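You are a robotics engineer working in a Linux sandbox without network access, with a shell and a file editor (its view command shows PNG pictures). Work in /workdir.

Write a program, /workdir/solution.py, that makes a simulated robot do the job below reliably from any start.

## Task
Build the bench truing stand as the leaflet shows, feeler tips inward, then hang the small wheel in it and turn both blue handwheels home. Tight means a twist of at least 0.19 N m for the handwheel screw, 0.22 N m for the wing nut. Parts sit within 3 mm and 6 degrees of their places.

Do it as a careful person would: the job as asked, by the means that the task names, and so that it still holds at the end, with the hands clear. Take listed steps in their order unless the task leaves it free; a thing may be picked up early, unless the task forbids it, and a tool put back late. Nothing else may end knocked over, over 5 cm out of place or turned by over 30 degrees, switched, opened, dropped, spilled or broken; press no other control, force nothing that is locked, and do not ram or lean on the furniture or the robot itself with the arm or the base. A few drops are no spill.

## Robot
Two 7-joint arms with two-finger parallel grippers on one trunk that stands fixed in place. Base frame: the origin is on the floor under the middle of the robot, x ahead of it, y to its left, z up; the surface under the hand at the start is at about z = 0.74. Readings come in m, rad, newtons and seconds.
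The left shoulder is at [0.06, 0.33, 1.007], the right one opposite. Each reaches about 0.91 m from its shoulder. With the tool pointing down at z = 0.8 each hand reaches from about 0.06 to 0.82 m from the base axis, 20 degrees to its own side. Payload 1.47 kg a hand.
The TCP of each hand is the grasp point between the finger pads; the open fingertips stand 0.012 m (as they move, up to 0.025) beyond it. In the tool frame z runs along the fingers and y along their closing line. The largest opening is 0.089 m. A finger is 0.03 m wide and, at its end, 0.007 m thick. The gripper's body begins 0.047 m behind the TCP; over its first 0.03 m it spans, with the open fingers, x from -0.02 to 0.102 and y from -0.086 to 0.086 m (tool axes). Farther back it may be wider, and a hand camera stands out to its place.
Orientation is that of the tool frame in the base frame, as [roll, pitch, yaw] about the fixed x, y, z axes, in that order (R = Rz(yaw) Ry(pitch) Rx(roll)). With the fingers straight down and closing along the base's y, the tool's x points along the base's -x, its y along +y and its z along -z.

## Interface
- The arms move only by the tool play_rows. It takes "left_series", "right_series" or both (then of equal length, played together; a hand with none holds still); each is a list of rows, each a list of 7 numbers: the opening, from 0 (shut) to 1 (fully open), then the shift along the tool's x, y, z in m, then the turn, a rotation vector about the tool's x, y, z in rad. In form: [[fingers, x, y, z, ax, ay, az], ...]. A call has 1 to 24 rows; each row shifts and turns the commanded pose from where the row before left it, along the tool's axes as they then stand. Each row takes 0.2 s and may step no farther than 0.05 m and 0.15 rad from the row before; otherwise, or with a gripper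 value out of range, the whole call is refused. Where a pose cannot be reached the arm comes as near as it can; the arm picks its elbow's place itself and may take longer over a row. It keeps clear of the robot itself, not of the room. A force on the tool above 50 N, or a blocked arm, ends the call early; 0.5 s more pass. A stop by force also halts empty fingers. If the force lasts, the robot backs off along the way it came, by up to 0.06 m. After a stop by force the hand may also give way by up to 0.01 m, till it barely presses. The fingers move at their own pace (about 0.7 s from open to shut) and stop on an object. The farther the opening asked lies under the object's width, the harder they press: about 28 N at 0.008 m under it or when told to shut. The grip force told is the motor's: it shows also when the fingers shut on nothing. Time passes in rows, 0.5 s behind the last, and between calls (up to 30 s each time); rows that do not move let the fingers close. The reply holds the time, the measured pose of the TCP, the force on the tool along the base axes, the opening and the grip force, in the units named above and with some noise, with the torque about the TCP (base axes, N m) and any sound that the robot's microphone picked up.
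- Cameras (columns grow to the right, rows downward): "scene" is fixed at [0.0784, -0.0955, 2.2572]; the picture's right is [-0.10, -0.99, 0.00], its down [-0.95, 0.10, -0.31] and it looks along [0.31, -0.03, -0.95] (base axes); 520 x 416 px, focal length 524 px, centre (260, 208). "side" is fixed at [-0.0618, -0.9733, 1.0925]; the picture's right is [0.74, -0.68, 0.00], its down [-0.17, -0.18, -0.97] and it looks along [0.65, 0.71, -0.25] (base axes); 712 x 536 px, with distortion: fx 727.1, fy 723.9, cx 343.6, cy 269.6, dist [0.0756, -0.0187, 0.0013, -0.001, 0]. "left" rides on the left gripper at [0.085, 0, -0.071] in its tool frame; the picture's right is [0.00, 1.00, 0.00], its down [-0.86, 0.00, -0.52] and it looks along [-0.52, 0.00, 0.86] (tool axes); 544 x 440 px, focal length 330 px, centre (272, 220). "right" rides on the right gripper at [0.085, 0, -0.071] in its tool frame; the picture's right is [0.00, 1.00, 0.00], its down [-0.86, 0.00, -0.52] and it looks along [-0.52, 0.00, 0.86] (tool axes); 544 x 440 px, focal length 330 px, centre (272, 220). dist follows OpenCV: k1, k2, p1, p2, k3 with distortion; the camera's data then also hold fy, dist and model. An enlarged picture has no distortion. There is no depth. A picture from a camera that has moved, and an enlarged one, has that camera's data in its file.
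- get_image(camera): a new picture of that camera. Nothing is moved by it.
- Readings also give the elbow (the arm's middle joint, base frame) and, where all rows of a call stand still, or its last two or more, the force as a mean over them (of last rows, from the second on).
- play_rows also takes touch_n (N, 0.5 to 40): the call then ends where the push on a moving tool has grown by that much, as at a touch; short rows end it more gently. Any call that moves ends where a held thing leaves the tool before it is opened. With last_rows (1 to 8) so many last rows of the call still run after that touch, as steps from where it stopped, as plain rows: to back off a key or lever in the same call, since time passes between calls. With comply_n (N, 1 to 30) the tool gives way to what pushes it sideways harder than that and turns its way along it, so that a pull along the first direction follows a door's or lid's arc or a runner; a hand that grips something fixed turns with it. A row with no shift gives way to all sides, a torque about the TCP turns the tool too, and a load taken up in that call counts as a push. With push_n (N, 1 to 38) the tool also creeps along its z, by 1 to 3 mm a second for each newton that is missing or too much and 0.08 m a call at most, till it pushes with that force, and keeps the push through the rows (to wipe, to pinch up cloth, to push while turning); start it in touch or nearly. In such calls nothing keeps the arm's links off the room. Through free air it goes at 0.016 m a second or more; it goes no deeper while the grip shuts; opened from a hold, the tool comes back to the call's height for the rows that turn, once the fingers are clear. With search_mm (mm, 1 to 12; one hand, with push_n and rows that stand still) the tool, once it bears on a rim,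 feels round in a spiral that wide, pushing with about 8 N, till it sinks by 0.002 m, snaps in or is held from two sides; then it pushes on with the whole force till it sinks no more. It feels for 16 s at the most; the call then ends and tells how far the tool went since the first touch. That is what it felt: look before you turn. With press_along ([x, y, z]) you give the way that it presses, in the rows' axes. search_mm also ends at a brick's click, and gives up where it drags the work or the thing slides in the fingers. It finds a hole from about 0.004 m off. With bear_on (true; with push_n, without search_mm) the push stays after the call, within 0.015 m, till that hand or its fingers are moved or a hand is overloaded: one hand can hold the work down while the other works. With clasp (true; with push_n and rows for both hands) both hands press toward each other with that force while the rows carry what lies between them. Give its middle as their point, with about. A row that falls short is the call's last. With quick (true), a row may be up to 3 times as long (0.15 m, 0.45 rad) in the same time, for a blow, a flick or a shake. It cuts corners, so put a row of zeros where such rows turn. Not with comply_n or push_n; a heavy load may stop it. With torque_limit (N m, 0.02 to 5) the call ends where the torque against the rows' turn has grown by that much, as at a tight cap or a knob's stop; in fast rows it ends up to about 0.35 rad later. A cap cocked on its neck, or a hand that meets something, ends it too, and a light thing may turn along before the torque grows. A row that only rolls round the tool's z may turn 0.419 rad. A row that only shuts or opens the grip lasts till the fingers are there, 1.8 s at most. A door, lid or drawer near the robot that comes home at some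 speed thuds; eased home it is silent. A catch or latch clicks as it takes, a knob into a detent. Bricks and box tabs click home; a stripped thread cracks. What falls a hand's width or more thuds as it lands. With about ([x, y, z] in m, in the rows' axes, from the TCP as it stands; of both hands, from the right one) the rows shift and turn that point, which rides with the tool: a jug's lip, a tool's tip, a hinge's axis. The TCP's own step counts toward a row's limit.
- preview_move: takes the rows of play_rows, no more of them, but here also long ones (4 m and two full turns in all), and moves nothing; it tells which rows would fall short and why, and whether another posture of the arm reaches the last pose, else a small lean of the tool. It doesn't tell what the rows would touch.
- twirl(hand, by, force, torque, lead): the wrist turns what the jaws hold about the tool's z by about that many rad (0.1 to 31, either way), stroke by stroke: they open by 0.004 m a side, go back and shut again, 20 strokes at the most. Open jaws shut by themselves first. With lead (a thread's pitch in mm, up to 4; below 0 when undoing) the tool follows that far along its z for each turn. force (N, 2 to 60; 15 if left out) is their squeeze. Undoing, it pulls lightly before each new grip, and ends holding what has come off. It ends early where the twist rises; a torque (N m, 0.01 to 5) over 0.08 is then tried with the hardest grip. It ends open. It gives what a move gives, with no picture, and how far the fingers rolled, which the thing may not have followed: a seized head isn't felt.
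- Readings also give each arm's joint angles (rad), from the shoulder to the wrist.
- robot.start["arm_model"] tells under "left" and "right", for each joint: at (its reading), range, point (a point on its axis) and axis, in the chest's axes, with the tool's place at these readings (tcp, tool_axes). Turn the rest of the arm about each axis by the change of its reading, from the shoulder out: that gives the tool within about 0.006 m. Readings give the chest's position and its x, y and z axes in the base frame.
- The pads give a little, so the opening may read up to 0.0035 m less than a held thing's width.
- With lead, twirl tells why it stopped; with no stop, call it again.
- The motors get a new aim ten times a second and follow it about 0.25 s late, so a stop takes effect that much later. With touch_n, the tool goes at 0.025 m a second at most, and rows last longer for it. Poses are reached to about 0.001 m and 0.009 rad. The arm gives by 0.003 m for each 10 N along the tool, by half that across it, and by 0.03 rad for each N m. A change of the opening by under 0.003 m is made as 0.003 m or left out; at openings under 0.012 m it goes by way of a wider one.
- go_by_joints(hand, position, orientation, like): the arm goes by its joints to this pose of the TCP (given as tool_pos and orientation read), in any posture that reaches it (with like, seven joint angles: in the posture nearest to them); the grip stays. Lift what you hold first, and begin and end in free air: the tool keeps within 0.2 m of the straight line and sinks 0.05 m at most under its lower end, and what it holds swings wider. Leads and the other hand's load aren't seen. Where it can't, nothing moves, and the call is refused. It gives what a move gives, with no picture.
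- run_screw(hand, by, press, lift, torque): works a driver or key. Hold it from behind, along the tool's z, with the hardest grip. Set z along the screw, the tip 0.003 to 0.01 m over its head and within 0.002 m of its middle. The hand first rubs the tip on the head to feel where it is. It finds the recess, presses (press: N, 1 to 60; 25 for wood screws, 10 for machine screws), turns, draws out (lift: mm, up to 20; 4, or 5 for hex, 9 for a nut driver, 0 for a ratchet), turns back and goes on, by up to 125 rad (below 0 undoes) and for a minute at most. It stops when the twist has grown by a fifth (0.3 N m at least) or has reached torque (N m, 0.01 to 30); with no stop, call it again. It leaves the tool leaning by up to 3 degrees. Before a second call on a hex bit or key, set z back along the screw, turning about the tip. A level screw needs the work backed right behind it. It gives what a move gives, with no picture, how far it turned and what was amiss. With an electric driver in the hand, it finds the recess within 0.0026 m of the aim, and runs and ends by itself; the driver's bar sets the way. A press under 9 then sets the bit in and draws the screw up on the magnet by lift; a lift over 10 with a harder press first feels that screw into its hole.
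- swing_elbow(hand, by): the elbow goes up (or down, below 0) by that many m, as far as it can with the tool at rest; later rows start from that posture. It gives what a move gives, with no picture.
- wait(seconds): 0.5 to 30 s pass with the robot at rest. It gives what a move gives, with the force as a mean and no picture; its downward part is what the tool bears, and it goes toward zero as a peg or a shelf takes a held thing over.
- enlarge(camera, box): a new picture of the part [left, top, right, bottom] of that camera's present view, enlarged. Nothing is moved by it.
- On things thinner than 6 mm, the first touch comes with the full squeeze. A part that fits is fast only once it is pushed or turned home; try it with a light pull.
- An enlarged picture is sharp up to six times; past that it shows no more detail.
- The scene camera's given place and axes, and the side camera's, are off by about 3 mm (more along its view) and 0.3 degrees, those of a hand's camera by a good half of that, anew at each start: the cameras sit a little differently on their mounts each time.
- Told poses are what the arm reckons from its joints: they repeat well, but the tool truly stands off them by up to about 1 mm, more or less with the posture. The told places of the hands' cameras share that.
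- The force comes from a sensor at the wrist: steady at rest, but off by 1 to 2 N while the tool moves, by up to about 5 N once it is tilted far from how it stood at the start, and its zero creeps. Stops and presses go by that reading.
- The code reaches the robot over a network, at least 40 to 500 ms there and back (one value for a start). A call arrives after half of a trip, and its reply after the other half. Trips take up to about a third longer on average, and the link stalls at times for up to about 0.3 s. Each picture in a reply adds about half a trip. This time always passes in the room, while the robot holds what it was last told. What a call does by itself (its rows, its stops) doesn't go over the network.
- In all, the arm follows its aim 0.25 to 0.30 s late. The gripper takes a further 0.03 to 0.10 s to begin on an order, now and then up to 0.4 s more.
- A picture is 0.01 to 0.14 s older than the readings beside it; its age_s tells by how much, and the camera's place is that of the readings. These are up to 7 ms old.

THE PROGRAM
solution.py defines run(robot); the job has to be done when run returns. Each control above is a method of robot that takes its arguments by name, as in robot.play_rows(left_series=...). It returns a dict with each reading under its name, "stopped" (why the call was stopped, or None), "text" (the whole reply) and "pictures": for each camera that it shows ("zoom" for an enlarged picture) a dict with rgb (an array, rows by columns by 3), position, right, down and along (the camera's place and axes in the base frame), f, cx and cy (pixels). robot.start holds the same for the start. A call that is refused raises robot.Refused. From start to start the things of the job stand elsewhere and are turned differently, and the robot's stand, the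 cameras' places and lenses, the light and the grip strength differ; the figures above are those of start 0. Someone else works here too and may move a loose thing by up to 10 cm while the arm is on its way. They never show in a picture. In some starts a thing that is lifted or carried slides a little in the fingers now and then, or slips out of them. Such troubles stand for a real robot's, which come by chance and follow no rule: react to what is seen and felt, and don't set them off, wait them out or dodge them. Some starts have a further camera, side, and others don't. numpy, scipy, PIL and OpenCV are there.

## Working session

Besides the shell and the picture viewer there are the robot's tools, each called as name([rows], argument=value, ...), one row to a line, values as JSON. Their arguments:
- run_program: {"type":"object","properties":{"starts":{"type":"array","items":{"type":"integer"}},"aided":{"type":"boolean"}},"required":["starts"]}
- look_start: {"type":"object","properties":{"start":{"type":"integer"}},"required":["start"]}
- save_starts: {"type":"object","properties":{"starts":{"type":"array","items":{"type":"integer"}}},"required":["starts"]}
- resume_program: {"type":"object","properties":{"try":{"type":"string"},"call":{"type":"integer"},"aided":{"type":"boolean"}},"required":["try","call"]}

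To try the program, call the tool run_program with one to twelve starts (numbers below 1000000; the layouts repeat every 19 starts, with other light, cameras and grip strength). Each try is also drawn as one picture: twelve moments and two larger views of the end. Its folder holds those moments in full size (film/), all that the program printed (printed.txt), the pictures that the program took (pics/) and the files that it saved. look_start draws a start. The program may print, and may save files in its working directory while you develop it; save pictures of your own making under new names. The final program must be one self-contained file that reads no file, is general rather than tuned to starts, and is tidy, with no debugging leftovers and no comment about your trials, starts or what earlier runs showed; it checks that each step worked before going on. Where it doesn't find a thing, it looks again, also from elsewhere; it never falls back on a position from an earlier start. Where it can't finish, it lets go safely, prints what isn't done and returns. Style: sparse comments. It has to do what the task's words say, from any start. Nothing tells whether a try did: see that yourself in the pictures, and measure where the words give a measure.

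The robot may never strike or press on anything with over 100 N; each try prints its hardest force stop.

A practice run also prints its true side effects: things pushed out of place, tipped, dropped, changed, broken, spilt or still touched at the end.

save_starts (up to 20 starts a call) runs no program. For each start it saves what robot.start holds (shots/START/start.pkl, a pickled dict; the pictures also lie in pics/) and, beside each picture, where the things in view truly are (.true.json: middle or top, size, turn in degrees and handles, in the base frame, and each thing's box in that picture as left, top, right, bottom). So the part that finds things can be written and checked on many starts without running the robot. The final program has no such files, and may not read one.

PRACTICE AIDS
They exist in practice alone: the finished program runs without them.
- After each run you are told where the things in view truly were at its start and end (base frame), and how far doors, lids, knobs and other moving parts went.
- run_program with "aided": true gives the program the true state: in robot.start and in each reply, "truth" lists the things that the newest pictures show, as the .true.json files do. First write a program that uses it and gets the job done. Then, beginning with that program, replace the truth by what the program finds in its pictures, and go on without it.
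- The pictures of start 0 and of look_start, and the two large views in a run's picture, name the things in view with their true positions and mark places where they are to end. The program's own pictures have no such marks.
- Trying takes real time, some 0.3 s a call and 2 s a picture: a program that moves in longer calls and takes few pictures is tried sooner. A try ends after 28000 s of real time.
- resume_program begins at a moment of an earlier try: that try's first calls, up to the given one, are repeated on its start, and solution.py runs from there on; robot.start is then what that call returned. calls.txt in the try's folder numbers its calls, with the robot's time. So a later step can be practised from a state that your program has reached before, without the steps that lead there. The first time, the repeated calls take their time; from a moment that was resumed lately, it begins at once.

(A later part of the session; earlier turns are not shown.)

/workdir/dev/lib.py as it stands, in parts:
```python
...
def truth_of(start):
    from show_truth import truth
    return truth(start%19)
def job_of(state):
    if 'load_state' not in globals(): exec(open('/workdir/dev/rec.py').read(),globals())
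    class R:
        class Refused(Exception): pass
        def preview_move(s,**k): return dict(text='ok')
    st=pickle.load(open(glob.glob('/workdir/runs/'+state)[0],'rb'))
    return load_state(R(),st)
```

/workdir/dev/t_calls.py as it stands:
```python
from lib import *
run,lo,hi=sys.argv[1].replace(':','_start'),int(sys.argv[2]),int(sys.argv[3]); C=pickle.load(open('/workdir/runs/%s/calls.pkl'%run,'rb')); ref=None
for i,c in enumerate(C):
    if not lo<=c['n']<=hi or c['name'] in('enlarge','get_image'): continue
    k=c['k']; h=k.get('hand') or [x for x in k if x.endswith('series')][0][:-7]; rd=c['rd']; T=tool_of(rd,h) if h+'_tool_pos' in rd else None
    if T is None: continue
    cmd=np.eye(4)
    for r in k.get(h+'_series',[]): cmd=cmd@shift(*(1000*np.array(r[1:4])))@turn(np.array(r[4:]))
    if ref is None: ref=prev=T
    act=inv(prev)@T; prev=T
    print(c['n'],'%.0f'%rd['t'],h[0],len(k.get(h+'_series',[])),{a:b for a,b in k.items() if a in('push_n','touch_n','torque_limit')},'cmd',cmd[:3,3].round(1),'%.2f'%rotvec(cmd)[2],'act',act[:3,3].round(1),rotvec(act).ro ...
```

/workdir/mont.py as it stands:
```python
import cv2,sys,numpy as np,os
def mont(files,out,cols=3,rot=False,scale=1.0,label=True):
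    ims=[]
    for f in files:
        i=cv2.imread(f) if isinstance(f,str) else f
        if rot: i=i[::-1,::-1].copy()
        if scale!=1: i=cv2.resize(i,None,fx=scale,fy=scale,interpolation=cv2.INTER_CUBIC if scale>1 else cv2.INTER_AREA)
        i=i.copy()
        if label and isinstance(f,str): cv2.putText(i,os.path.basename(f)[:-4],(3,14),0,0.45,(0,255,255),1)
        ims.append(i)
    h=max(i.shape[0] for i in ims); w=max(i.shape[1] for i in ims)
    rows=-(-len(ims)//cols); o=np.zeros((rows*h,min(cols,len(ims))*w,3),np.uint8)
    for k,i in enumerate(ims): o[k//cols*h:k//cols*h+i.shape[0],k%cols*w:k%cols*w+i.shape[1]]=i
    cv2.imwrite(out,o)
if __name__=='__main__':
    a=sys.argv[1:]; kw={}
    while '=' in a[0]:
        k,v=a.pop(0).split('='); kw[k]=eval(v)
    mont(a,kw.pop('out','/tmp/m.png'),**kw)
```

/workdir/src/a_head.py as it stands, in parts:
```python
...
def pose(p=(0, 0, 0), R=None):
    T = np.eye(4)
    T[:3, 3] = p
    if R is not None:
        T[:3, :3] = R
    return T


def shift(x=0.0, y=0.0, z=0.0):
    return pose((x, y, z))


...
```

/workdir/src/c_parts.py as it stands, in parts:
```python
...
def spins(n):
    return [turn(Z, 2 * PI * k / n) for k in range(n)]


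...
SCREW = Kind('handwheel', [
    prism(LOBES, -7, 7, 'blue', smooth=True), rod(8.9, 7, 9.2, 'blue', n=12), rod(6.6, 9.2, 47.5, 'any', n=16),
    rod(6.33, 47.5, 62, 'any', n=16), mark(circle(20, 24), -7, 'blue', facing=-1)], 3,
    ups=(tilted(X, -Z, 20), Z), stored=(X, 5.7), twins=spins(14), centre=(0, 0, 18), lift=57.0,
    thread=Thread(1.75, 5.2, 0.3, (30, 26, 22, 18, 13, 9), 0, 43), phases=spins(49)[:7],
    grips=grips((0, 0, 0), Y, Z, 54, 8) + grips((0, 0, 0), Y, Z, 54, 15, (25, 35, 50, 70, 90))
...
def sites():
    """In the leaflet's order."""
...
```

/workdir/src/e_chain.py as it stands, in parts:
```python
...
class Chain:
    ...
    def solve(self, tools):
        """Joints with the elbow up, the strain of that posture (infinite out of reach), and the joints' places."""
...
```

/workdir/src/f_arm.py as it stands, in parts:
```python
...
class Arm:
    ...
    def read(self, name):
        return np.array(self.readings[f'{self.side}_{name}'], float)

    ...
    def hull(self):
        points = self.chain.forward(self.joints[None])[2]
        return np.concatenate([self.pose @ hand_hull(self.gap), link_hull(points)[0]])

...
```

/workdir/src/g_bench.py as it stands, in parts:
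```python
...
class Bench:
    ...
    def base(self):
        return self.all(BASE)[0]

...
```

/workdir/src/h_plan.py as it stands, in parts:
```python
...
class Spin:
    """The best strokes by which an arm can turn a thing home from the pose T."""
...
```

```bash
cd /workdir/dev; cat > t_tmp.py <<'E'
from lib import *
for k in range(19):
    tr=[x for x in truth_of(k) if 'leaflet' in x['name']]; b=[x for x in truth_of(k) if x['name']=='stand base']
    print(k,[{a:b for a,b in x.items() if a not in('name','box')} for x in tr],b[0]['centre'])
E
python3 t_tmp.py; grep -h -o "leaflet middle [^;]*" ../runs/*/printed.txt 2>/dev/null | head; ls ../runs | tail -30; sed -n 1,151p ../src/b_shape.py
```

```text
0 [] [0.55, -0.122, 0.762]
1 [{'centre': [0.597, 0.09, 0.873], 'size': [0.42, 0.193, 0.265], 'yaw': -90.0, 'tilt': 0, 'foot_top_z': [0.74, 1.005]}] [0.369, 0.045, 0.762]
2 [] [0.497, 0.088, 0.762]
3 [{'centre': [0.68, 0.023, 0.873], 'size': [0.42, 0.193, 0.265], 'yaw': -93.0, 'tilt': 0, 'foot_top_z': [0.74, 1.005]}] [0.426, -0.02, 0.762]
4 [{'centre': [0.656, 0.11, 0.873], 'size': [0.42, 0.193, 0.265], 'yaw': -87.0, 'tilt': 0, 'foot_top_z': [0.74, 1.005]}] [0.421, 0.112, 0.762]
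5 [] [0.419, 0.001, 0.762]
6 [] [0.486, 0.09, 0.762]
7 [] [0.442, -0.053, 0.762]
8 [{'centre': [0.643, 0.049, 0.873], 'size': [0.42, 0.193, 0.265], 'yaw': -91.0, 'tilt': 0, 'foot_top_z': [0.74, 1.005]}] [0.409, 0.041, 0.762]
9 [] [0.523, 0.107, 0.762]
10 [] [0.567, -0.022, 0.762]
11 [] [0.449, 0.017, 0.762]
12 [] [0.559, 0.017, 0.762]
13 [] [0.418, -0.009, 0.762]
14 [{'centre': [0.617, 0.008, 0.873], 'size': [0.42, 0.193, 0.265], 'yaw': -90.0, 'tilt': 0, 'foot_top_z': [0.74, 1.005]}] [0.381, 0.015, 0.762]
15 [] [0.554, 0.054, 0.762]
16 [] [0.425, 0.056, 0.762]
17 [{'centre': [0.694, 0.075, 0.873], 'size': [0.42, 0.193, 0.265], 'yaw': -89.0, 'tilt': 0, 'foot_top_z': [0.74, 1.005]}] [0.462, 0.1, 0.762]
18 [] [0.42, 0.073, 0.762]
031_start45
032_start41
033_start43
034_start43
035_start39
036_start39
037_start46
037_start47
037_start48
037_start49
037_start50
037_start51
037_start52
037_start53
037_start54
037_start55
037_start56
037_start57
038_start58
038_start59
038_start60
038_start61
038_start62
038_start63
038_start65
038_start68
038_start69
038_start73
038_start75
038_start76

# ---------------------------------------------------------------- shapes

ALONG_X = frame((0, 0, 0), X, Y)
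ALONG_Y = frame((0, 0, 0), -Y, X)


class Piece:
    """A convex solid and its edges: rows of start, end, the two faces' normals, and 'only as outline'."""

    def __init__(self, corners, planes, edges, colour, hull=None):
        self.corners, self.planes, self.edges, self.colour, self.hull = corners, planes, edges, colour, hull


def block(x0, x1, y0, y1, z0, z1):
    """A box, as the matrix that maps the cube from -1 to 1 onto it."""
    return pose(((x0 + x1) / 2, (y0 + y1) / 2, (z0 + z1) / 2), np.diag([x1 - x0, y1 - y0, z1 - z0]) / 2)


def bottom(boxes):
    return np.min(boxes[:, 2, 3] - np.abs(boxes[:, 2, :3]).sum(1))


def peaks(boxes):
    return boxes[:, 2, 3] + np.abs(boxes[:, 2, :3]).sum(1)


def room(moving, fixed, cap=40.0):
    """For each of the moving boxes about the least distance from the fixed ones; below 0 where they overlap."""
    A, B = (np.ascontiguousarray(M.reshape(-1, 4, 4)[:, :3].transpose(1, 2, 0), np.float32) for M in (moving, fixed))
    least, near = np.full(A.shape[2], cap, np.float32), True
    for a, b in zip(A, B):
        near = near & (np.abs(a[3, :, None] - b[3]) - np.abs(b[:3]).sum(0) < cap + np.abs(a[:3]).sum(0)[:, None])
    i, j = np.nonzero(near)
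    A, B = A[..., i], B[..., j]
    a, b = np.linalg.norm(A[:, :3], axis=0), np.linalg.norm(B[:, :3], axis=0)
    R = np.einsum('kin,kjn->ijn', A[:, :3] / a, B[:, :3] / b)
    t, S = np.einsum('kin,kn->in', A[:, :3] / a, B[:, 3] - A[:, 3]), np.abs(R)
    faces = np.maximum(np.abs(t) - a - (S * b).sum(1), np.abs((R * t[:, None]).sum(0)) - b - (S * a[:, None]).sum(0))
    p, q, a, t = [1, 2, 0], [2, 0, 1], a[:, None], t[:, None]
    edges = np.abs(t[q] * R[p] - t[p] * R[q]) - a[p] * S[q] - a[q] * S[p] - b[p] * S[:, q] - b[q] * S[:, p]
    edges = np.where(S < 0.999, edges / np.sqrt(np.maximum(1 - S * S, 1e-3)), -1e3)
    np.minimum.at(least, i, np.maximum(faces.max(0), edges.max((0, 1))))
    return least.reshape(moving.shape[:-2])


def prism(outline, z0, z1, colour, T=None, taper=1.0, upper=None, smooth=False, drawn=True):
    T = np.eye(4) if T is None else T
    outline = np.asarray(outline, float)
    n, middle, after = len(outline), outline.mean(0), np.roll(outline, -1, 0)
    upper = middle + (outline - middle) * taper if upper is None else np.asarray(upper, float)
    if np.sum(outline[:, 0] * after[:, 1] - outline[:, 1] * after[:, 0]) < 0:
        outline, upper = outline[::-1], upper[::-1]
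    low, top = apply(T, np.c_[outline, np.full(n, z0)]), apply(T, np.c_[upper, np.full(n, z1)])
    low2, top2 = np.roll(low, -1, 0), np.roll(top, -1, 0)
    sides = np.cross(low2 - low, top - low)
    sides /= np.linalg.norm(sides, axis=1)[:, None]
    up = np.tile(T[:3, 2], (n, 1))
    normals, on = np.vstack([sides, -up[0], up[0]]), np.vstack([low, low[0], top[0]])
    edges = np.vstack([np.c_[low, low2, sides, -up, np.zeros(n)], np.c_[top, top2, sides, up, np.zeros(n)],
                       np.c_[low, top, sides, np.roll(sides, 1, 0), np.full(n, smooth)]])
    (x0, y0), (x1, y1) = outline.min(0), outline.max(0)
    return Piece(np.vstack([low, top]), np.c_[normals, np.sum(normals * on, 1)], edges[:3 * n * drawn], colour,
                 T @ block(x0, x1, y0, y1, z0, z1))


def oblong(x0, x1, y0, y1):
    return [(x0, y0), (x1, y0), (x1, y1), (x0, y1)]


def box(x0, x1, y0, y1, z0, z1, colour, **more):
    return prism(oblong(x0, x1, y0, y1), z0, z1, colour, **more)


def circle(r, n, x=0.0, y=0.0, phase=0.0):
    a = phase + np.arange(n) * 2 * PI / n
    return np.c_[x + r * np.cos(a), y + r * np.sin(a)]


def rod(r, z0, z1, colour, x=0.0, y=0.0, n=20, **more):
    return prism(circle(r * (1 + 3.3 / n ** 2), n, x, y), z0, z1, colour, smooth=True, **more)


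def mark(outline, z, colour, T=None, facing=1):
    """The rim of a hole in a flat face."""
    T = np.eye(4) if T is None else T
    a = apply(T, np.c_[outline, np.full(len(outline), z)])
    up = np.tile(facing * T[:3, 2], (len(a), 1))
    return Piece(a[:0], None, np.c_[a, np.roll(a, -1, 0), up, up, np.zeros(len(a))], colour)


def hoop(r0, r1, half, colour, n=36):
    pieces, a = [], np.arange(n + 1) * 2 * PI / n
    grow = 1 + 3.3 / n ** 2
    for i in range(n):
        u, v = np.array([np.cos(a[i:i + 2]), np.sin(a[i:i + 2])]).T * grow
        piece = prism([r0 * u, r1 * u, r1 * v, r0 * v], -half, half, colour)
        piece.edges = piece.edges[[1, 3, 5, 7]]
        pieces.append(piece)
    return pieces


class Shape:
    """A thing made of convex pieces, with points along its edges."""

    def __init__(self, pieces, step=4.0):
        self.solids = [p for p in pieces if p.planes is not None]
        self.planes = np.vstack([p.planes for p in self.solids])
        self.starts = np.cumsum([0] + [len(p.planes) for p in self.solids[:-1]])
        self.corners = np.vstack([p.corners for p in self.solids])
        self.middle = (self.corners.min(0) + self.corners.max(0)) / 2
        self.radius = np.linalg.norm(self.corners - self.middle, axis=1).max()
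        self.colour = pieces[0].colour
        main = np.vstack([p.corners for p in self.solids if p.colour == self.colour])
        self.core = (main.min(0) + main.max(0)) / 2
        edges = np.vstack([p.edges for p in pieces])
        colours = np.concatenate([[p.colour] * len(p.edges) for p in pieces])
        length = np.linalg.norm(edges[:, 3:6] - edges[:, :3], axis=1)
        count = np.maximum(1, np.round(length / step)).astype(int)
        self.index = np.repeat(np.arange(len(edges)), count)
        self.share = np.concatenate([(np.arange(k) + 0.5) / k for k in count])
        e = edges[self.index]
        P, n1, n2 = e[:, :3] + self.share[:, None] * (e[:, 3:6] - e[:, :3]), e[:, 6:9], e[:, 9:12]
        sharp = np.sum(n1 * n2, 1) < 0.5
        beyond = self.depth(P + 0.4 * (n1 + n2)) < 0
        seam = (self.depth(P + 0.4 * n1 - 0.15 * n2) < 0) | (self.depth(P + 0.4 * n2 - 0.15 * n1) < 0)
        keep = ~(sharp & seam & ~beyond) & (self.depth(P) > -0.3)
        self.index, self.share, e = self.index[keep], self.share[keep], e[keep]
        self.points, self.n1, self.n2, self.smooth = P[keep], n1[keep], n2[keep], e[:, 12] > 0
        self.tangents = (e[:, 3:6] - e[:, :3]) / length[self.index, None]
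        self.weights = np.minimum(1.0, (length / count)[self.index] / step)
        self.colours = colours[self.index]

    def depth(self, P):
        """About the distance of each point from the surface; below 0 inside."""
        d = P @ self.planes[:, :3].T - self.planes[:, 3]
        return np.maximum.reduceat(d, self.starts, axis=1).min(1)

    def hides(self, eye, P):
        ray = P - eye
        t = np.clip(ray @ (self.middle - eye) / np.sum(ray * ray, 1), 0, 1)
        near = np.linalg.norm(eye + t[:, None] * ray - self.middle, axis=1) < self.radius
        hidden = np.zeros(len(P), bool)
        if near.any():
            rate = (ray[near] @ self.planes[:, :3].T).astype(np.float32)
            t = (self.planes[:, 3] - self.planes[:, :3] @ eye).astype(np.float32) / np.where(rate == 0, 1e-9, rate)
            enter = np.maximum.reduceat(np.where(rate < 0, t, 0), self.starts, axis=1)
            leave = np.minimum.reduceat(np.where(rate >= 0, t, 1), self.starts, axis=1)
            hidden[near] = (enter < leave).any(1)
        return hidden
```

```bash
cd /workdir/dev; cat ../src/e_chain.py; cat > t_tmp.py <<'E'
from t_trav import *
job=job_of('038_start63/state_trouble_594*'); B=job.bench; site=job.sites[12]; arm=job.arms[0]
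sp=Spin(arm,SCREW,B.base.pose@site.seat,B.hull(site.thing)); print(sp.tool,sp.stroke,sp.least,arm.chain.limits.T)
for z in (5,0,-15,-30,-40,-48,-60,-80):
    T=(sp.tool@shift(z=z))@np.array(spins(12)); Q,s,_=arm.chain.solve(T); print(z,s.round(1),Q[0].round(2))
print(arm.joints,arm.pose)
E
python3 t_tmp.py
```

```text
# ---------------------------------------------------------------- kinematics

class Chain:
    """One arm's kinematics, for many poses at once."""

    def __init__(self, model, chest):
        self.at, self.limits = np.array(model['at']), np.array(model['range'])
        self.axes = np.array(model['axis']) @ chest[:3, :3].T
        self.points = apply(chest, 1000 * np.array(model['point']))
        self.tool = chest @ pose(1000 * np.array(model['tcp']), np.array(model['tool_axes']).T)
        self.shoulder = self.points[1]
        self.points[6] += self.axes[6] * np.dot(self.points[5] - self.points[6], self.axes[6])
        K = np.cross(np.eye(3), self.axes[:, None])
        self.skew = K, K @ K

    def forward(self, Q):
        T, axes, points = np.tile(np.eye(4), (len(Q), 1, 1)), [], []
        R, p = T[:, :3, :3], T[:, :3, 3]
        for j, a in enumerate((Q - self.at).T[..., None, None]):
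            axes.append(R @ self.axes[j])
            points.append(R @ self.points[j] + p)
            R = R @ (np.eye(3) + np.sin(a) * self.skew[0][j] + (1 - np.cos(a)) * self.skew[1][j])
            p = points[-1] - R @ self.points[j]
        T[:, :3, :3], T[:, :3, 3] = R, p
        return T @ self.tool, np.stack(axes, 1), np.stack(points, 1)

    def solve(self, tools):
        """Joints with the elbow up, the strain of that posture (infinite out of reach), and the joints' places."""
        p, z = tools[:, :3, 3], tools[:, :3, 2]
        out = p - 247 * z - self.shoulder
        spread = np.hypot(out[:, 0], out[:, 1])
        far = np.clip(np.hypot(spread - 70, out[:, 2]), 150, 640)
        Q, todo = np.zeros((len(p), 7)), np.arange(len(p))
        Q[:, 0] = np.arctan2(out[:, 1], out[:, 0]) * self.axes[0, 2]
        Q[:, 1] = np.arctan2(spread - 70, out[:, 2]) - np.arccos((far ** 2 - 34400) / (596 * far)) - 0.18
        Q[:, 3] = 3.54 - np.arccos((212000 - far ** 2) / 209200)
        Q[:, 5] = PI - Q[:, 1] - Q[:, 3]
        stiffness = np.diag([1, 1, 8, 1, 1, 1]) * 0.002
        for _ in range(20):
            T, axes, points = self.forward(Q[todo])
            error = np.c_[(p[todo] - T[:, :3, 3]) / 300, z[todo] - T[:, :3, 2]]
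            J = np.concatenate([np.cross(axes, T[:, None, :3, 3] - points) / 300,
                                np.cross(axes, T[:, None, :3, 2])], 2)[:, :6]
            step = np.linalg.solve(J @ J.transpose(0, 2, 1) + stiffness, J @ error[..., None])[..., 0]
            Q[todo, :6] += step / np.maximum(1, np.abs(step).max(1, keepdims=True) / 0.4)
            Q[:, 3] = np.maximum(Q[:, 3], 0.5)
            todo = todo[np.abs(error).max(1) > 0.001]
            if not len(todo):
                break
        T, axes, points = self.forward(Q)
        x0, x1 = T[:, :3, 0], tools[:, :3, 0]
        Q[:, 6] = np.arctan2(np.sum(np.cross(x0, x1) * axes[:, 6], 1), np.sum(x0 * x1, 1))
        spare = np.minimum(Q - self.limits[:, 0], self.limits[:, 1] - Q)
        spare[:, 3] = np.minimum(spare[:, 3], Q[:, 3] - 0.5)
        spare = spare[:, :6].min(1)
        strain = (ramp(spare, 0.5, 0.1) + 2 * ramp(np.abs(Q[:, 0]), 1.3, 2) + 2 * ramp(np.abs(Q[:, 2]), 0.1, 0.5)
                  + 2 * ramp(np.abs(Q[:, 4]), 1.5, 2.3) + 1.5 * ramp(Q[:, 5], 0.45, 0))
        strain[spare < 0.1] = strain[todo] = np.inf
        return Q, strain, points


def glide(A, B, shares):
    """Poses on the straight way from A to B."""
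    s = np.asarray(shares, float)[:, None]
    T = np.tile(np.eye(4), (len(s), 1, 1))
    T[:, :3, :3] = Rotation.from_rotvec(s * rotvec(B[:3, :3] @ A[:3, :3].T)).as_matrix() @ A[:3, :3]
    T[:, :3, 3] = A[:3, 3] + s * (B[:3, 3] - A[:3, 3])
    return T


def cheapest_way(cost):
    """The nodes on the cheapest way from node 0 to node 1; none if there is no way."""
    before = dijkstra(np.where(np.isfinite(cost), cost, 0), indices=0, return_predecessors=True)[1]
    way = [1]
    while way[0] > 0:
        way.insert(0, before[way[0]])
    return way if way[0] == 0 else []
[[  0.34   0.92   0.18 403.4 ]
 [ -0.06  -0.16   0.98 -33.6 ]
 [  0.94  -0.34  -0.   915.77]
 [  0.     0.     0.     1.  ]] 3.8397243543875246 2.045630174114483 [[-3.05 -2.02 -3.05 -0.05 -3.05 -1.66 -3.05]
 [ 3.05  2.06  3.05  3.16  3.05  3.11  3.05]]
5 [0.8 0.8 0.8 0.8 0.8 0.8 0.8 0.8 0.8 0.8 0.8 0.8] [ 1.22  1.29 -0.11  0.72 -0.91  2.41  1.9 ]
0 [1. 1. 1. 1. 1. 1. 1. 1. 1. 1. 1. 1.] [ 1.22  1.34 -0.11  0.64 -0.93  2.43  1.87]
-15 [inf inf inf inf inf inf inf inf inf inf inf inf] [ 1.24  1.52 -0.18  0.5  -1.    2.51  1.77]
-30 [inf inf inf inf inf inf inf inf inf inf inf inf] [ 1.24  1.67 -0.24  0.5  -1.09  2.56  1.69]
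-40 [inf inf inf inf inf inf inf inf inf inf inf inf] [ 1.24  1.75 -0.24  0.5  -1.19  2.57  1.63]
-48 [inf inf inf inf inf inf inf inf inf inf inf inf] [ 1.25  1.81 -0.24  0.5  -1.26  2.57  1.6 ]
-60 [inf inf inf inf inf inf inf inf inf inf inf inf] [ 1.25  1.87 -0.23  0.5  -1.34  2.57  1.56]
-80 [inf inf inf inf inf inf inf inf inf inf inf inf] [ 1.27  1.95 -0.22  0.5  -1.44  2.54  1.54]
[ 0.76  0.04  0.03  1.89  0.    1.2  -0.95] [[ -0.17  -0.99   0.   405.1 ]
 [ -0.99   0.17  -0.01 -18.68]
 [  0.    -0.    -1.   999.7 ]
 [  0.     0.     0.     1.  ]]
```

```bash
cd /workdir; ./lg 038:60 212 224 200; ./lg 038:62 362 374 200; ./lg 038:62 404 414 200; ./lg 038:69 214 224 200; ./lg 038:73 204 214 200; ./lg 038:61 320 600 160
```

```text
219 row 1 (right hand): the force on the tool passed its limit at 50 N (the readings are from after the stop); gripped wing nut 39.60 (-0.7 0.1 -0.4) (-0.1 -0.3 0.5); 
223 held 1.06 1.01 (-2.9 0.5 -0.3) (-0.2 -0.3 0.3); 

367 held 0.80 0.72 (-0.1 0 0.1) (0 -0 0); 
370 row 6 (right hand): the force on the tool passed its limit at 50 N (the readings are from after the stop); set down True (1 1 1 1) (-0.2 -0.5 2.3) (-0.8 -0.7 0.1); 
373 relocate wing nut 0.41 (0.3 -2.7 -4) 11.81; plan wing nut left 40 False; 

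411 row 1 (right hand): the force on the tool passed its limit at 50 N (the readings are from after the stop); gripped wing nut 39.10 (-1 0.3 -0.2) (-0.5 -1 2.8); 

220 row 1 (right hand): the force on the tool passed its limit at 50 N (the readings are from after the stop); gripped wing nut 39.20 (-0.4 0.7 -0.4) (0.1 0 0.7); 
224 held 1.03 0.96 (-2.2 -0.2 -0) (-0 -0.2 -0.1); 

211 row 1 (left hand): the force on the tool passed its limit at 50 N (the readings are from after the stop); gripped wing nut 39.10 (0.6 -0.2 -0.7) (1.4 -0.9 0.9); 

329 gripped wing nut 39.20 (0.2 0.3 -2) (0.6 -0.4 2.9); 
331 reply go_by_joints stopped (left hand): the held thing left the tool {'heard': 'thud'}; TROUBLE the wing nut has left the fingers; === site trouble; 
338 seek wing nut (359 280 864) [(((366 269 769)), ((-0.3 1 -0)))]; plan wing nut left 3 False; 
346 relocate wing nut 0.54 (0.6 -0.7 0) 0.47; 
356 gripped wing nut 24.10 (1.4 -0.9 -1.1) (0.8 0.1 3.6); 
358 plan wing nut left 3 False; 
360 relocate wing nut 0.01 (-0.3 1.4 -0) 3.32; searched 0.01 (-0.3 1.4 -0); 
369 seek wing nut (367 269 769) [(((390 322 748)), ((-0.3 1 -0)))]; plan wing nut left 31 False; 
376 relocate wing nut 0.70 (0.4 0.9 0) 0.58; 
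377 row 3 (left hand): the force on the tool passed its limit at 50 N (the readings are from after the stop); TROUBLE the left arm did not arrive (stopped in row 3 (left hand): the force on the tool passed its limit at 50 N (the readings are from after the stop); the co; === site trouble; plan wing nut left 31 False; 
379 relocate wing nut 0.67 (-0 -0.1 0) 0.02; 
383 row 2 (left hand): the force on the tool passed its limit at 50 N (the readings are from after the stop); TROUBLE the left arm did not arrive (stopped in row 2 (left hand): the force on the tool passed its limit at 50 N (the readings are from after the stop); the co; === site trouble; plan wing nut left 31 False; back off 40 (0 0 1) -7.16; 
386 relocate wing nut 0.64 (-2.6 -0.6 -0) 5.79; 
393 blocked (7 2.7 7.4); 
395 plan wing nut left 41 False; 
398 relocate wing nut 0.08 (-0.6 -1.7 -0) 6.38; searched 0.43 (-11.3 -5.6 0); 
401 relocate wing nut 0.46 (-2.4 -2.5 0) 3.30; 
407 drag (47.6 27.5 0) (0.2 0.1 -0.8); 
410 relocate wing nut 0.01 (-0.6 2.1 -0.1) 6.39; searched 0.01 (-0.6 2.1 -0.1); 
413 seek wing nut (421 343 748) [(((379 320 747)), ((-0 0.8 -0.5)))]; plan wing nut left 40 False; 
416 relocate wing nut 0.52 (1 -4.7 0) 1.07; 
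424 relocate wing nut 0.63 (1.1 4.5 -0) 0.10; 
431 drag (47.6 27.5 0) (-0.2 0.1 -2.3); 
434 relocate wing nut 0.01 (0.2 -0.7 0) 3.97; searched 0.01 (0.2 -0.7 0); 
441 seek wing nut (428 347 747) [(((378 319 747)), ((-0 0.8 -0.5)))]; plan wing nut left 41 False; 
444 relocate wing nut 0.57 (2.3 0.7 -0) 2.01; 
450 gripped wing nut 0.00 (-2 -0.7 -3.3) (0.6 0.2 0.8); 
452 plan wing nut left 40 False; 
456 relocate wing nut 0.07 (-1.4 -1.1 0) 1.93; searched 0.51 (-14.9 -10.5 -4.9); 
463 relocate wing nut 0.65 (0.4 4.5 -0) 1.37; 
469 drag (47.6 27.5 0) (-0.6 0.7 -0.9); 
472 relocate wing nut 0.01 (0.2 -0.2 -0) 0.02; searched 0.01 (0.2 -0.2 -0); 
475 seek wing nut (414 343 748) [(((368 315 748)), ((0.3 1 -0)))]; 
482 relocate wing nut 0.59 (-2.8 -0.1 0) 0.55; 
486 drag (-55 0 0) (0.8 0.1 -1.1); 
489 relocate wing nut 0.02 (0.9 -1.2 -0) 2.45; searched 0.02 (0.9 -1.2 -0); 
500 seek wing nut (310 315 748) [(((367 317 748)), ((0.3 1 0)))]; 
505 relocate wing nut 0.56 (-2.9 -0.8 -0) 0.33; 
510 drag (-55 0 0) (0.5 -0.2 -1.1); 
513 relocate wing nut 0.02 (-0.5 -2.1 0) 1.01; searched 0.02 (-0.5 -2.1 0); TROUBLE the wing nut cannot be taken; === site trouble; 
517 seek wing nut (310 316 748) [(((365 318 748)), ((0.3 1 0)))]; plan wing nut left 71 False; 
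520 relocate wing nut 0.38 (1.2 1.3 0) 1.15; searched 0.38 (1.2 1.3 0); 
533 gripped wing nut 18.50 (-0.2 -1.4 3.7) (-0.2 2.1 6.4); 
535 plan wing nut right 71 False; 
543 relocate wing nut 0.09 (-2.1 -1.2 -0) 7.14; searched 0.39 (6.1 12.2 -0); 
551 relocate wing nut 0.55 (-3.6 -3.1 0) 0.64; 
557 drag (47.6 27.5 0) (0.5 0.2 -1.2); 
560 relocate wing nut 0.01 (0.5 -0.7 -0) 6.08; searched 0.01 (0.5 -0.7 -0); 
564 seek wing nut (420 350 748) [(((380 331 747)), ((-0 0.8 -0.5)))]; 
568 relocate wing nut 0.61 (0.2 -2.8 0) 0.07; 
574 drag (47.6 27.5 0) (-0.3 0.7 0); 
577 relocate wing nut 0.00 (-0.8 1.1 -0) 0.20; searched 0.00 (-0.8 1.1 -0); 
585 seek wing nut (428 355 747) [(((396 339 747)), ((0 0.8 -0.5)))]; plan wing nut left 43 False; 
591 relocate wing nut 0.48 (-2 2.3 -5.6) 8.33; 
600 gripped wing nut 11.10 (1.8 -0.7 2.1) (-0.8 -0.6 7.2); 
```

```bash
cd /workdir; ./mm 4 0.6 038_start61/ov_0346* 038_start61/ov_0369* 038_start61/ov_0376* 038_start61/ov_0379* 038_start61/ov_0386* 038_start61/ov_0398_s* 038_start61/ov_0401* 038_start61/ov_0413* 038_start61/ov_0424* 038_start61/ov_0463* 038_start61/ov_0482* 038_start61/ov_0568*; grep stock runs/038_start61/log.txt; ./lg 038:61 290 331 200
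```

```text
['ov_0346_relocate.png', 'ov_0369_seek.png', 'ov_0376_relocate.png', 'ov_0379_relocate.png', 'ov_0386_relocate.png', 'ov_0398_searched.png', 'ov_0401_relocate.png', 'ov_0413_seek.png', 'ov_0424_relocate.png', 'ov_0463_relocate.png', 'ov_0482_relocate.png', 'ov_0568_relocate.png']
[15 21s] stock [] 787.87 [('bas', 420, 112, 763), ('lea', 639, 109, 873), ('tra', 530, -295, 754), ('gau', 335, -401, 751), ('upr', 524, 385, 823), ('upr', 612, -175, 823), ('fee', 441, -323, 785), ('fee', 441, -267, 785), ('was', 506, -266, 759), ('was', 561, -266, 759), ('was', 616, -266, 759), ('whe', 463, 529, 858), ('cho', 463, 529, 762), ('han', 309, -151, 773), ('cra', 307, -162, 758), ('han', 349, 369, 773), ('cra', 350, 380, 758), ('win', 671, -241, 748), ('win', 647, -378, 748), ('win', 428, -223, 748)]

296 gripped wing nut 39.60 (0 -0.2 -1.3) (0.3 -0.8 2.3); 
302 held 1.13 1.08 (-0 0.3 0) (0.2 -0.2 -4.5); 
306 set down True (0.9 1 1.1 1.2) (0.8 0.2 -0) (-0.3 -0.3 0.3); 
309 relocate wing nut 0.60 (-2.5 0.7 -0) 15.73; plan wing nut left 3 False; 
318 relocate wing nut 0.56 (0.6 -0.9 0) 0.24; 
329 gripped wing nut 39.20 (0.2 0.3 -2) (0.6 -0.4 2.9); 
331 reply go_by_joints stopped (left hand): the held thing left the tool {'heard': 'thud'}; TROUBLE the wing nut has left the fingers; === site trouble; 
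```

View /tmp/m.png

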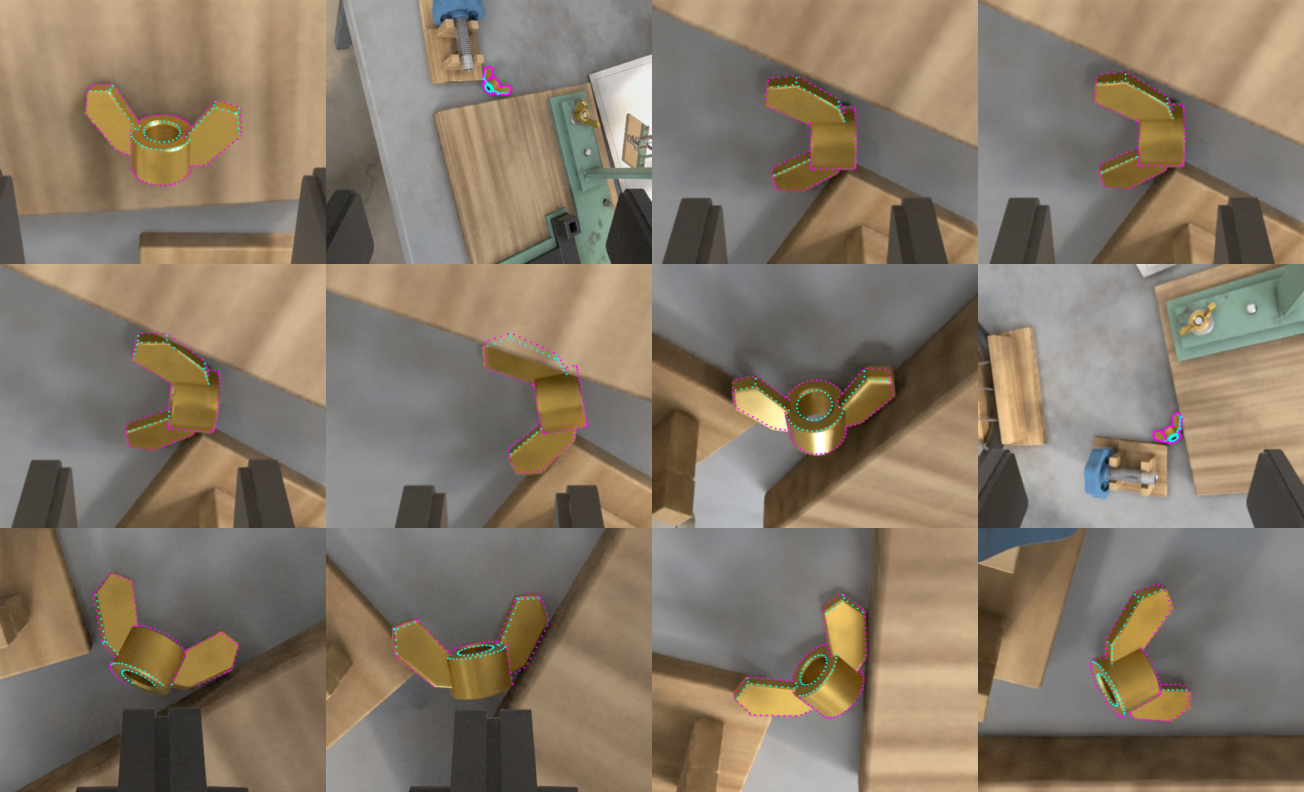

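```bash
cd /workdir; ./lg 038:65 285 310 170; ./lg 038:65 596 700 150; ./lg 038:60 490 560 150
```

```text
287 === site 7; plan wing nut right 28 False; 
293 relocate wing nut 0.65 (0.8 -0.4 -0) 1.62; 
299 row 1 (right hand): the held thing left the tool; gripped wing nut 23.20 (0.1 -0 -0.6) (0.3 0.1 1.3); 
301 plan wing nut right 28 False; 
303 relocate wing nut 0.01 (-0.7 -0.8 0) 3.74; searched 0.01 (-0.7 -0.8 0); 

596 relocate feeler 0.74 (0 0.6 -0) 0.08; 
601 gripped feeler 10.10 (-0.2 -0.1 -0.1) (0.1 0.8 0.7); 
602 tip 1.00 1.00; 
604 plan feeler right 5 True; 
606 relocate feeler 0.76 (0.6 -0.8 0) 0.56; 
612 blocked (3.9 -6 20.1); 
617 relocate feeler 0.50 (-0.2 -0.6 -0) 4.28; 
623 drag (-47.6 -27.5 0) (0.6 -0 -0.3); 
626 relocate feeler 0.07 (-0 0.3 0.4) 8.75; searched 0.30 (66 64.6 23.6); 
632 seek feeler (426 -429 785) [(((456 -400 800)), ((-0.1 0 1)))]; plan feeler right 4 True; 
638 relocate feeler 0.16 (10.9 4 2) 14.10; searched 0.61 (4.2 1.4 -16); plan feeler right 4 True; 
640 relocate feeler 0.56 (0.4 0 0) 0.25; 
648 gripped feeler 10.10 (0.1 -0 -0.2) (0 0.6 0); 
649 tip -1.00 0.72; 
654 held 0.68 0.59 (0.3 -0.2 -0) (-0.1 0.1 0.1); stand 0.60 (1.8 -0.1 -1) 0.23; aim (2 -0.4 -0.4); 
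656 held 0.75 0.66 (-0.4 -0.2 -0.1) (-0 0.2 0.1); stand 0.63 (0.4 -0 -0.7) -0.27; aim (0.6 0.4 0.4); 
662 in 0.91 (0 0.2 0.9) (0 0.7 0.6); 
665 stand 0.57 (-0.2 0.2 -0.2) 0.26; mounted 0.63 0.54 0.00 (-0.2 2.2 5) 1.09; === site 10; plan feeler right 5 True; 
669 relocate feeler 0.78 (1.3 -0.7 0) 0.30; 
672 gripped feeler 10.10 (-0.1 0.4 -0.1) (-0.1 0.5 0); 
673 tip 1.00 0.00; 
678 held 1.05 0.97 (-0.4 -0.1 0) (0 -0.2 -0); stand 0.61 (-0.1 -1 -1.3) -0.01; aim (0 -0.7 -1.2); 
680 held 1.00 0.93 (0.2 -0 -0) (0 0.1 -0); stand 0.60 (0 0.4 -0.8) -0.09; aim (-0 0.3 0.6); 
686 in 0.90 (0.7 -0.2 0.9) (0.1 0.9 0.5); 
689 stand 0.51 (-0.2 0.4 0.1) -0.17; mounted 0.76 0.72 0.00 (-0.4 1.3 -0.6) 1.41; === site 11; plan wheel left 3 True; 
695 relocate wheel 0.77 (0.8 0.7 0) 0.06; 

502 row 9 (left hand): the held thing left the tool; TROUBLE the wing nut has left the fingers; === site trouble; 
503 spin left 2.90 3.14; back off 40 (0 0 1) -11.93; 
507 stand 0.69 (0 -0.2 -0.1) -0.09; mounted 0.53 2.04 0.59 (0.1 -0 -4.1) 0.35; 
513 gripped 3.90 10.12 0.71 (-0.1 1.7 -0.2) (-1.9 2.2 0.3) -0.00 (0.8 0.2 0.1 2.3 -0 0.7 0.8); 
525 === site 9; plan feeler right 4 True; 
532 relocate feeler 0.53 (5.9 0.6 0.1) 0.10; 
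535 gripped feeler 9.90 (-0.2 -0.2 0.1) (0 -0.7 0.4); 
536 tip -1.00 0.94; 
541 held 0.54 0.47 (-1 0.4 -0.1) (0.1 0.2 -0.3); stand 0.48 (2.5 -0.7 1.3) 0.15; aim (2.2 0.3 1.7); 
543 held 0.58 0.49 (-0.2 -0 -0) (0.1 0.2 0.1); stand 0.54 (-0.2 -0.3 1.3) -0.01; aim (-0.1 -0 0); 
549 in -1.46 (0.1 -0.1 -1.5) (-0.4 -0.3 1.1); 
552 stand 0.51 (-0.1 0.3 1.2) -0.04; mounted 0.63 0.46 0.00 (0.2 1.9 4.9) 0.59; === site 10; plan feeler right 4 True; 
556 relocate feeler 0.48 (6.2 0.4 0.1) 0.18; searched 0.48 (6.2 0.4 0.1); 
```

```bash
cd /workdir; for s in 59 60 61 62 65 68 69 73 75 76; do echo -n "$s: "; python3 - <<E
import re
L=open('runs/038_start$s/log.txt').read().split('=== site ')
o=[]
for b in L[1:]:
    k=b.split('\n')[0]; st=[l for l in b.split('\n') if ' stroke ' in l]
    if st: w=st[-1].split(); o.append('%s:%s/left%s/n%d'%(k,w[-3],w[4],len(st)))
print(' '.join(o))
E
done; grep -h "gripped wing nut" runs/038_start*/log.txt | awk '{print int($6+0.5)}' | sort -n | uniq -c | tr '\n' ' '; echo; grep -h " held " runs/038_start*/log.txt | python3 -c "
import sys,re
n=0
for l in sys.stdin:
    v=[float(x) for x in re.findall(r'-?\d+\.\d*(?:e-?\d+)?',l.split('held')[1])]; n+=1
    if max(map(abs,v[5:8]))>6 or max(map(abs,v[2:5]))>3.5: print(l.strip()[:110])
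print(n)"
```

```text
59: 6:0.411/left1.58/n17 7:0.360/left-0.61/n15 8:0.330/left0.57/n15 12:0.310/left-1.95/n8 13:0.340/left-1.16/n9
60: 6:0.400/left-0.12/n16 7:0.340/left1.39/n16 8:0.031/left-2.71/n10 trouble:0.360/left0.09/n7 12:0.313/left-0.74/n8 13:0.318/left-1.32/n9
61: 6:0.380/left0.12/n17 trouble:0.330/left1.16/n15 trouble:0.359/left1.05/n15 12:0.328/left-1.40/n9 13:0.302/left-1.74/n8
62: 6:0.390/left-0.05/n16 7:0.369/left0.35/n17 8:0.370/left-0.34/n16 12:0.309/left-0.23/n8 13:0.347/left-0.57/n9
65: 6:0.350/left-0.01/n15 7:0.331/left1.32/n16 8:0.440/left-0.37/n17 12:0.309/left-1.56/n8 13:0.320/left-0.98/n8
68: trouble:0.400/left-0.13/n16 7:0.340/left0.08/n15 8:-0.000/left2.18/n9 trouble:0.341/left0.19/n7 12:0.351/left0.87/n8 13:0.352/left-0.63/n9
69: 6:0.360/left0.62/n16 7:0.340/left-0.85/n15 8:0.340/left0.82/n16 12:0.320/left0.11/n8 13:-0.240/left-4.98/n5 trouble:0.350/left0.26/n4
73: 6:0.410/left-0.06/n16 7:0.409/left-0.88/n16 8:0.361/left-0.24/n16 12:0.320/left-1.35/n8 13:0.311/left-0.70/n8
75: 6:0.349/left0.12/n15 7:0.330/left-0.26/n15 trouble:0.359/left-0.20/n17 12:0.311/left-1.37/n8 13:0.301/left-0.27/n8
76: 6:0.390/left0.38/n16 7:0.430/left0.25/n17 8:0.420/left-0.66/n16 12:0.300/left-1.18/n8 13:0.340/left-1.36/n9
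      1 0      35 4       3 11       1 12       1 19       1 22       1 23       2 24       3 34       2 35      10 39      25 40 Traceback (most recent call last):
  File "<string>", line 6, in <module>
    if max(map(abs,v[5:8]))>6 or max(map(abs,v[2:5]))>3.5: print(l.strip()[:110])
       ~~~^^^^^^^^^^^^^^^^^
ValueError: max() iterable argument is empty
```

```bash
cd /workdir; ./lg 038:65 585 606 200; ./mm 4 0.6 038_start65/ov_059* 038_start65/ov_060* 038_start65/ov_061* 038_start65/ov_062*_s* 038_start65/ov_063* 038_start65/ov_064*; grep stock runs/038_start65/log.txt; cd dev; python3 t_calls.py 038:65 594 626 | cut -c1-220
```

```text
590 gripped feeler 10.10 (0 -0 -0.7) (0.1 0.9 0.5); 
591 tip -1.00 0.22; 
593 plan feeler right 5 True; 
596 relocate feeler 0.74 (0 0.6 -0) 0.08; 
601 gripped feeler 10.10 (-0.2 -0.1 -0.1) (0.1 0.8 0.7); 
602 tip 1.00 1.00; 
604 plan feeler right 5 True; 
606 relocate feeler 0.76 (0.6 -0.8 0) 0.56; 
['ov_0591_tip.png', 'ov_0596_relocate.png', 'ov_0602_tip.png', 'ov_0606_relocate.png', 'ov_0617_relocate.png', 'ov_0626_searched.png', 'ov_0632_seek.png', 'ov_0638_relocate.png', 'ov_0638_searched.png', 'ov_0640_relocate.png', 'ov_0649_tip.png']
[15 19s] stock [] 752.13 [('bas', 408, 41, 763), ('lea', 622, 48, 873), ('tra', 556, -383, 754), ('gau', 316, -371, 751), ('upr', 519, 317, 823), ('upr', 548, -232, 823), ('fee', 490, -449, 785), ('fee', 464, -400, 785), ('was', 521, -369, 759), ('was', 619, -319, 759), ('was', 570, -344, 759), ('whe', 476, 469, 858), ('cho', 476, 469, 762), ('han', 286, 320, 773), ('cra', 282, 331, 758), ('han', 279, -222, 773), ('cra', 274, -232, 758), ('win', 687, -362, 748), ('win', 457, -345, 748), ('win', 353, -468, 748)]
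594 1080 r 0 {} cmd [0. 0. 0.] 0.00 act [0. 0. 0.] [0. 0. 0.] at [0. 0. 0.] F [0. 1. 0.] g23.9 [-0.16  0.02  0.12  2.11 -0.21  1.18 -0.45] 
595 1081 r 0 {} cmd [0. 0. 0.] 0.00 act [20.2 -6.1 53.8] [ 0.08 -0.11 -0.03] at [  5.4   4.7 -57.3] F [-1.  1.  1.] g23.9 [-0.03  0.22 -0.01  2.03 -0.19  1.2  -0.46] 
597 1082 r 3 {} cmd [ 0.3 -0.5 35.9] -0.00 act [-0.1 -0.9 35.7] [0. 0. 0.] at [ -5.7  -0.6 -90.8] F [0. 1. 0.] g23.9 [-0.04  0.24 -0.01  2.11 -0.21  1.1  -0.45] 
598 1083 r 1 {} cmd [ 0.5  0.5 -0.1] 0.00 act [0.7 0.9 0.1] [0. 0. 0.] at [ -4.7  -1.1 -91.1] F [0. 1. 0.] g23.9 [-0.04  0.24 -0.01  2.1  -0.21  1.1  -0.45] 
599 1086 r 12 {'touch_n': 4} cmd [-0. -0. 24.] 0.00 act [-0.2  0.3 24.2] [0. 0. 0.] at [ -11.9   -5.6 -113.8] F [0. 1. 1.] g23.9 [-0.04  0.26 -0.02  2.15 -0.22  1.03 -0.44] 
600 1087 r 1 {} cmd [ 0.  -0.8 -0.4] 0.00 act [-0.1 -0.9 -0.1] [0. 0. 0.] at [ -12.4   -4.9 -113.7] F [-0.  1.  1.] g23.9 [-0.04  0.26 -0.02  2.15 -0.22  1.03 -0.44] 
601 1088 r 1 {} cmd [0. 0. 0.] 0.00 act [-0.1  0.1 -0.1] [0. 0. 0.] at [ -12.4   -5.  -113.6] F [0. 1. 1.] g10.1 [-0.04  0.26 -0.02  2.15 -0.22  1.03 -0.44] 
603 1089 r 1 {} cmd [0. 0. 0.] 0.00 act [0.  0.  0.1] [0. 0. 0.] at [ -12.4   -5.  -113.7] F [-0.  1.  0.] g23.9 [-0.04  0.26 -0.02  2.15 -0.22  1.03 -0.44] 
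604 1091 r 4 {} cmd [ -0.3   0.5 -59.9] 0.00 act [  0.3  -0.4 -60.8] [-0. -0. -0.] at [  5.7   5.8 -56.7] F [0. 1. 0.] g23.9 [-0.03  0.22 -0.    2.03 -0.19  1.2  -0.46] 
605 1094 r 0 {} cmd [0. 0. 0.] 0.00 act [-22.   22.9   8.6] [0.54 0.   1.48] at [ -3.3 -25.9 -57.3] F [-0.  1.  0.] g23.9 [-0.31  0.17 -0.    2.09  0.25  1.15  0.6 ] 
607 1097 r 3 {} cmd [ 0.9 -0.2 35.7] -0.01 act [ 1.6 -1.  35.7] [-0.   -0.   -0.01] at [ -7.7 -16.2 -91.4] F [-0.  1.  1.] g23.9 [-0.3   0.21  0.01  2.15  0.27  1.05  0.59] 
608 1097 r 1 {} cmd [-0.7  0.4 -0.3] 0.00 act [-1.7  0.2 -0.6] [0. 0. 0.] at [ -8.6 -15.1 -90.3] F [-0.  0.  1.] g23.9 [-0.3   0.21  0.01  2.15  0.27  1.05  0.59] 
609 1098 r 1 {} cmd [1.  0.2 0.3] 0.00 act [2.  0.7 0.6] [-0.   -0.01  0.  ] at [ -8.4 -16.9 -91.5] F [-0.  0.  1.] g23.9 [-0.3   0.22  0.    2.14  0.27  1.06  0.58] 
610 1099 r 1 {} cmd [-1.  -0.6 -0.3] -0.00 act [-1.9 -0.8 -0.8] [ 0.    0.01 -0.  ] at [ -8.5 -15.2 -90.1] F [-0.  1.  1.] g23.9 [-0.29  0.21  0.01  2.15  0.27  1.05  0.59] 
611 1101 r 13 {'touch_n': 4} cmd [-0.  -0.1 24. ] -0.00 act [0.7 0.  3.1] [0. 0. 0.] at [ -8.7 -14.9 -93.3] F [0. 0. 2.] g23.9 [-0.29  0.21  0.01  2.16  0.27  1.05  0.59]  row 5 (right hand): the force on the to
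612 1102 r 11 {'touch_n': 4} cmd [-0.  -0.1 21.4] 0.00 act [ 0.  -0.1  0.1] [0. 0. 0.] at [ -8.6 -14.8 -93.4] F [-0.  0.  2.] g23.9 [-0.29  0.21  0.01  2.16  0.27  1.05  0.59]  row 3 (right hand): the force on the to
613 1103 r 1 {} cmd [0. 0. 0.] 0.00 act [-0.2  0.  -0. ] [0. 0. 0.] at [ -8.7 -14.7 -93.3] F [-0.  1.  2.] g23.9 [-0.29  0.21  0.01  2.16  0.27  1.04  0.59] 
614 1104 r 3 {} cmd [ -0.8   0.3 -38.4] 0.01 act [ -0.8   0.6 -38.6] [0.   0.   0.01] at [ -3.  -25.7 -56.7] F [-0.  1.  1.] g23.9 [-0.3   0.18 -0.01  2.09  0.26  1.15  0.6 ] 
615 1106 r 1 {} cmd [0. 0. 0.] 0.00 act [-0.2 -0.1  0.4] [0. 0. 0.] at [ -3.1 -25.4 -57. ] F [-0.  1.  1.] g0.0 [-0.3   0.18 -0.01  2.09  0.26  1.15  0.6 ] 
616 1108 r 0 {} cmd [0. 0. 0.] 0.00 act [-26.   -0.8 -10.6] [0.09 0.34 0.52] at [-12.8  -6.9 -38.2] F [0. 1. 0.] g0.0 [-0.19 -0.08  0.04  2.36  0.    0.86  1.42] 
618 1110 r 4 {} cmd [ 0.9  0.7 38. ] 0.00 act [ 0.4  1.1 38. ] [-0.  0. -0.] at [-13.9  -7.4 -76.2] F [0. 1. 1.] g0.0 [-0.19 -0.01  0.04  2.4  -0.    0.75  1.42] 
619 1111 r 1 {} cmd [0.2 0.4 4.9] -0.00 act [0.6 1.  4.4] [0. 0. 0.] at [-14.9  -8.  -80.6] F [0. 1. 0.] g0.0 [-0.19 -0.    0.04  2.41 -0.    0.73  1.41] 
620 1112 r 1 {} cmd [-0.4 -0.6  0.5] -0.00 act [-0.3 -0.9  0.9] [ 0.01 -0.01  0.  ] at [-14.   -7.7 -81.5] F [-0.  1.  1.] g0.0 [-0.2   0.    0.04  2.42  0.01  0.72  1.4 ] 
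621 1112 r 1 {} cmd [-0.1  0.3 -0.4] -0.00 act [-0.3 -0.  -0.4] [-0.01  0.01  0.  ] at [-14.   -7.4 -81.1] F [0. 1. 1.] g0.0 [-0.19  0.    0.04  2.41 -0.    0.73  1.42] 
622 1114 r 8 {'touch_n': 2.5} cmd [ 0.  0. 11.] -0.00 act [-0.1 -0.6  5.3] [0. 0. 0.] at [-13.4  -7.3 -86.4] F [0. 1. 0.] g0.0 [-0.19  0.01  0.04  2.41 -0.    0.72  1.42]  row 7 (right hand): the force on the to
623 1116 r 4 {'touch_n': 2.5} cmd [ 0.  -0.   5.7] -0.00 act [0.3 0.3 0. ] [ 0. -0. -0.] at [-13.7  -7.6 -86.4] F [0. 1. 1.] g0.0 [-0.19  0.01  0.04  2.41 -0.    0.72  1.42]  row 3 (right hand): the force on the to
624 1120 r 19 {'push_n': 4.4} cmd [27.5 47.6  0. ] 0.00 act [26.7 48.3 19.1] [-0.  0.  0.] at [ -62.1  -34.2 -105.4] F [0. 1. 0.] g0.0 [-0.24 -0.07 -0.01  2.58 -0.    0.63  1.33] 
625 1122 r 6 {} cmd [ -0.9  -0.7 -69.1] 0.00 act [ -0.6  -0.5 -69.4] [ 0.  0. -0.] at [-61.5 -33.5 -36. ] F [0. 1. 0.] g0.0 [-0.23 -0.22 -0.01  2.5  -0.    0.87  1.33] 
```

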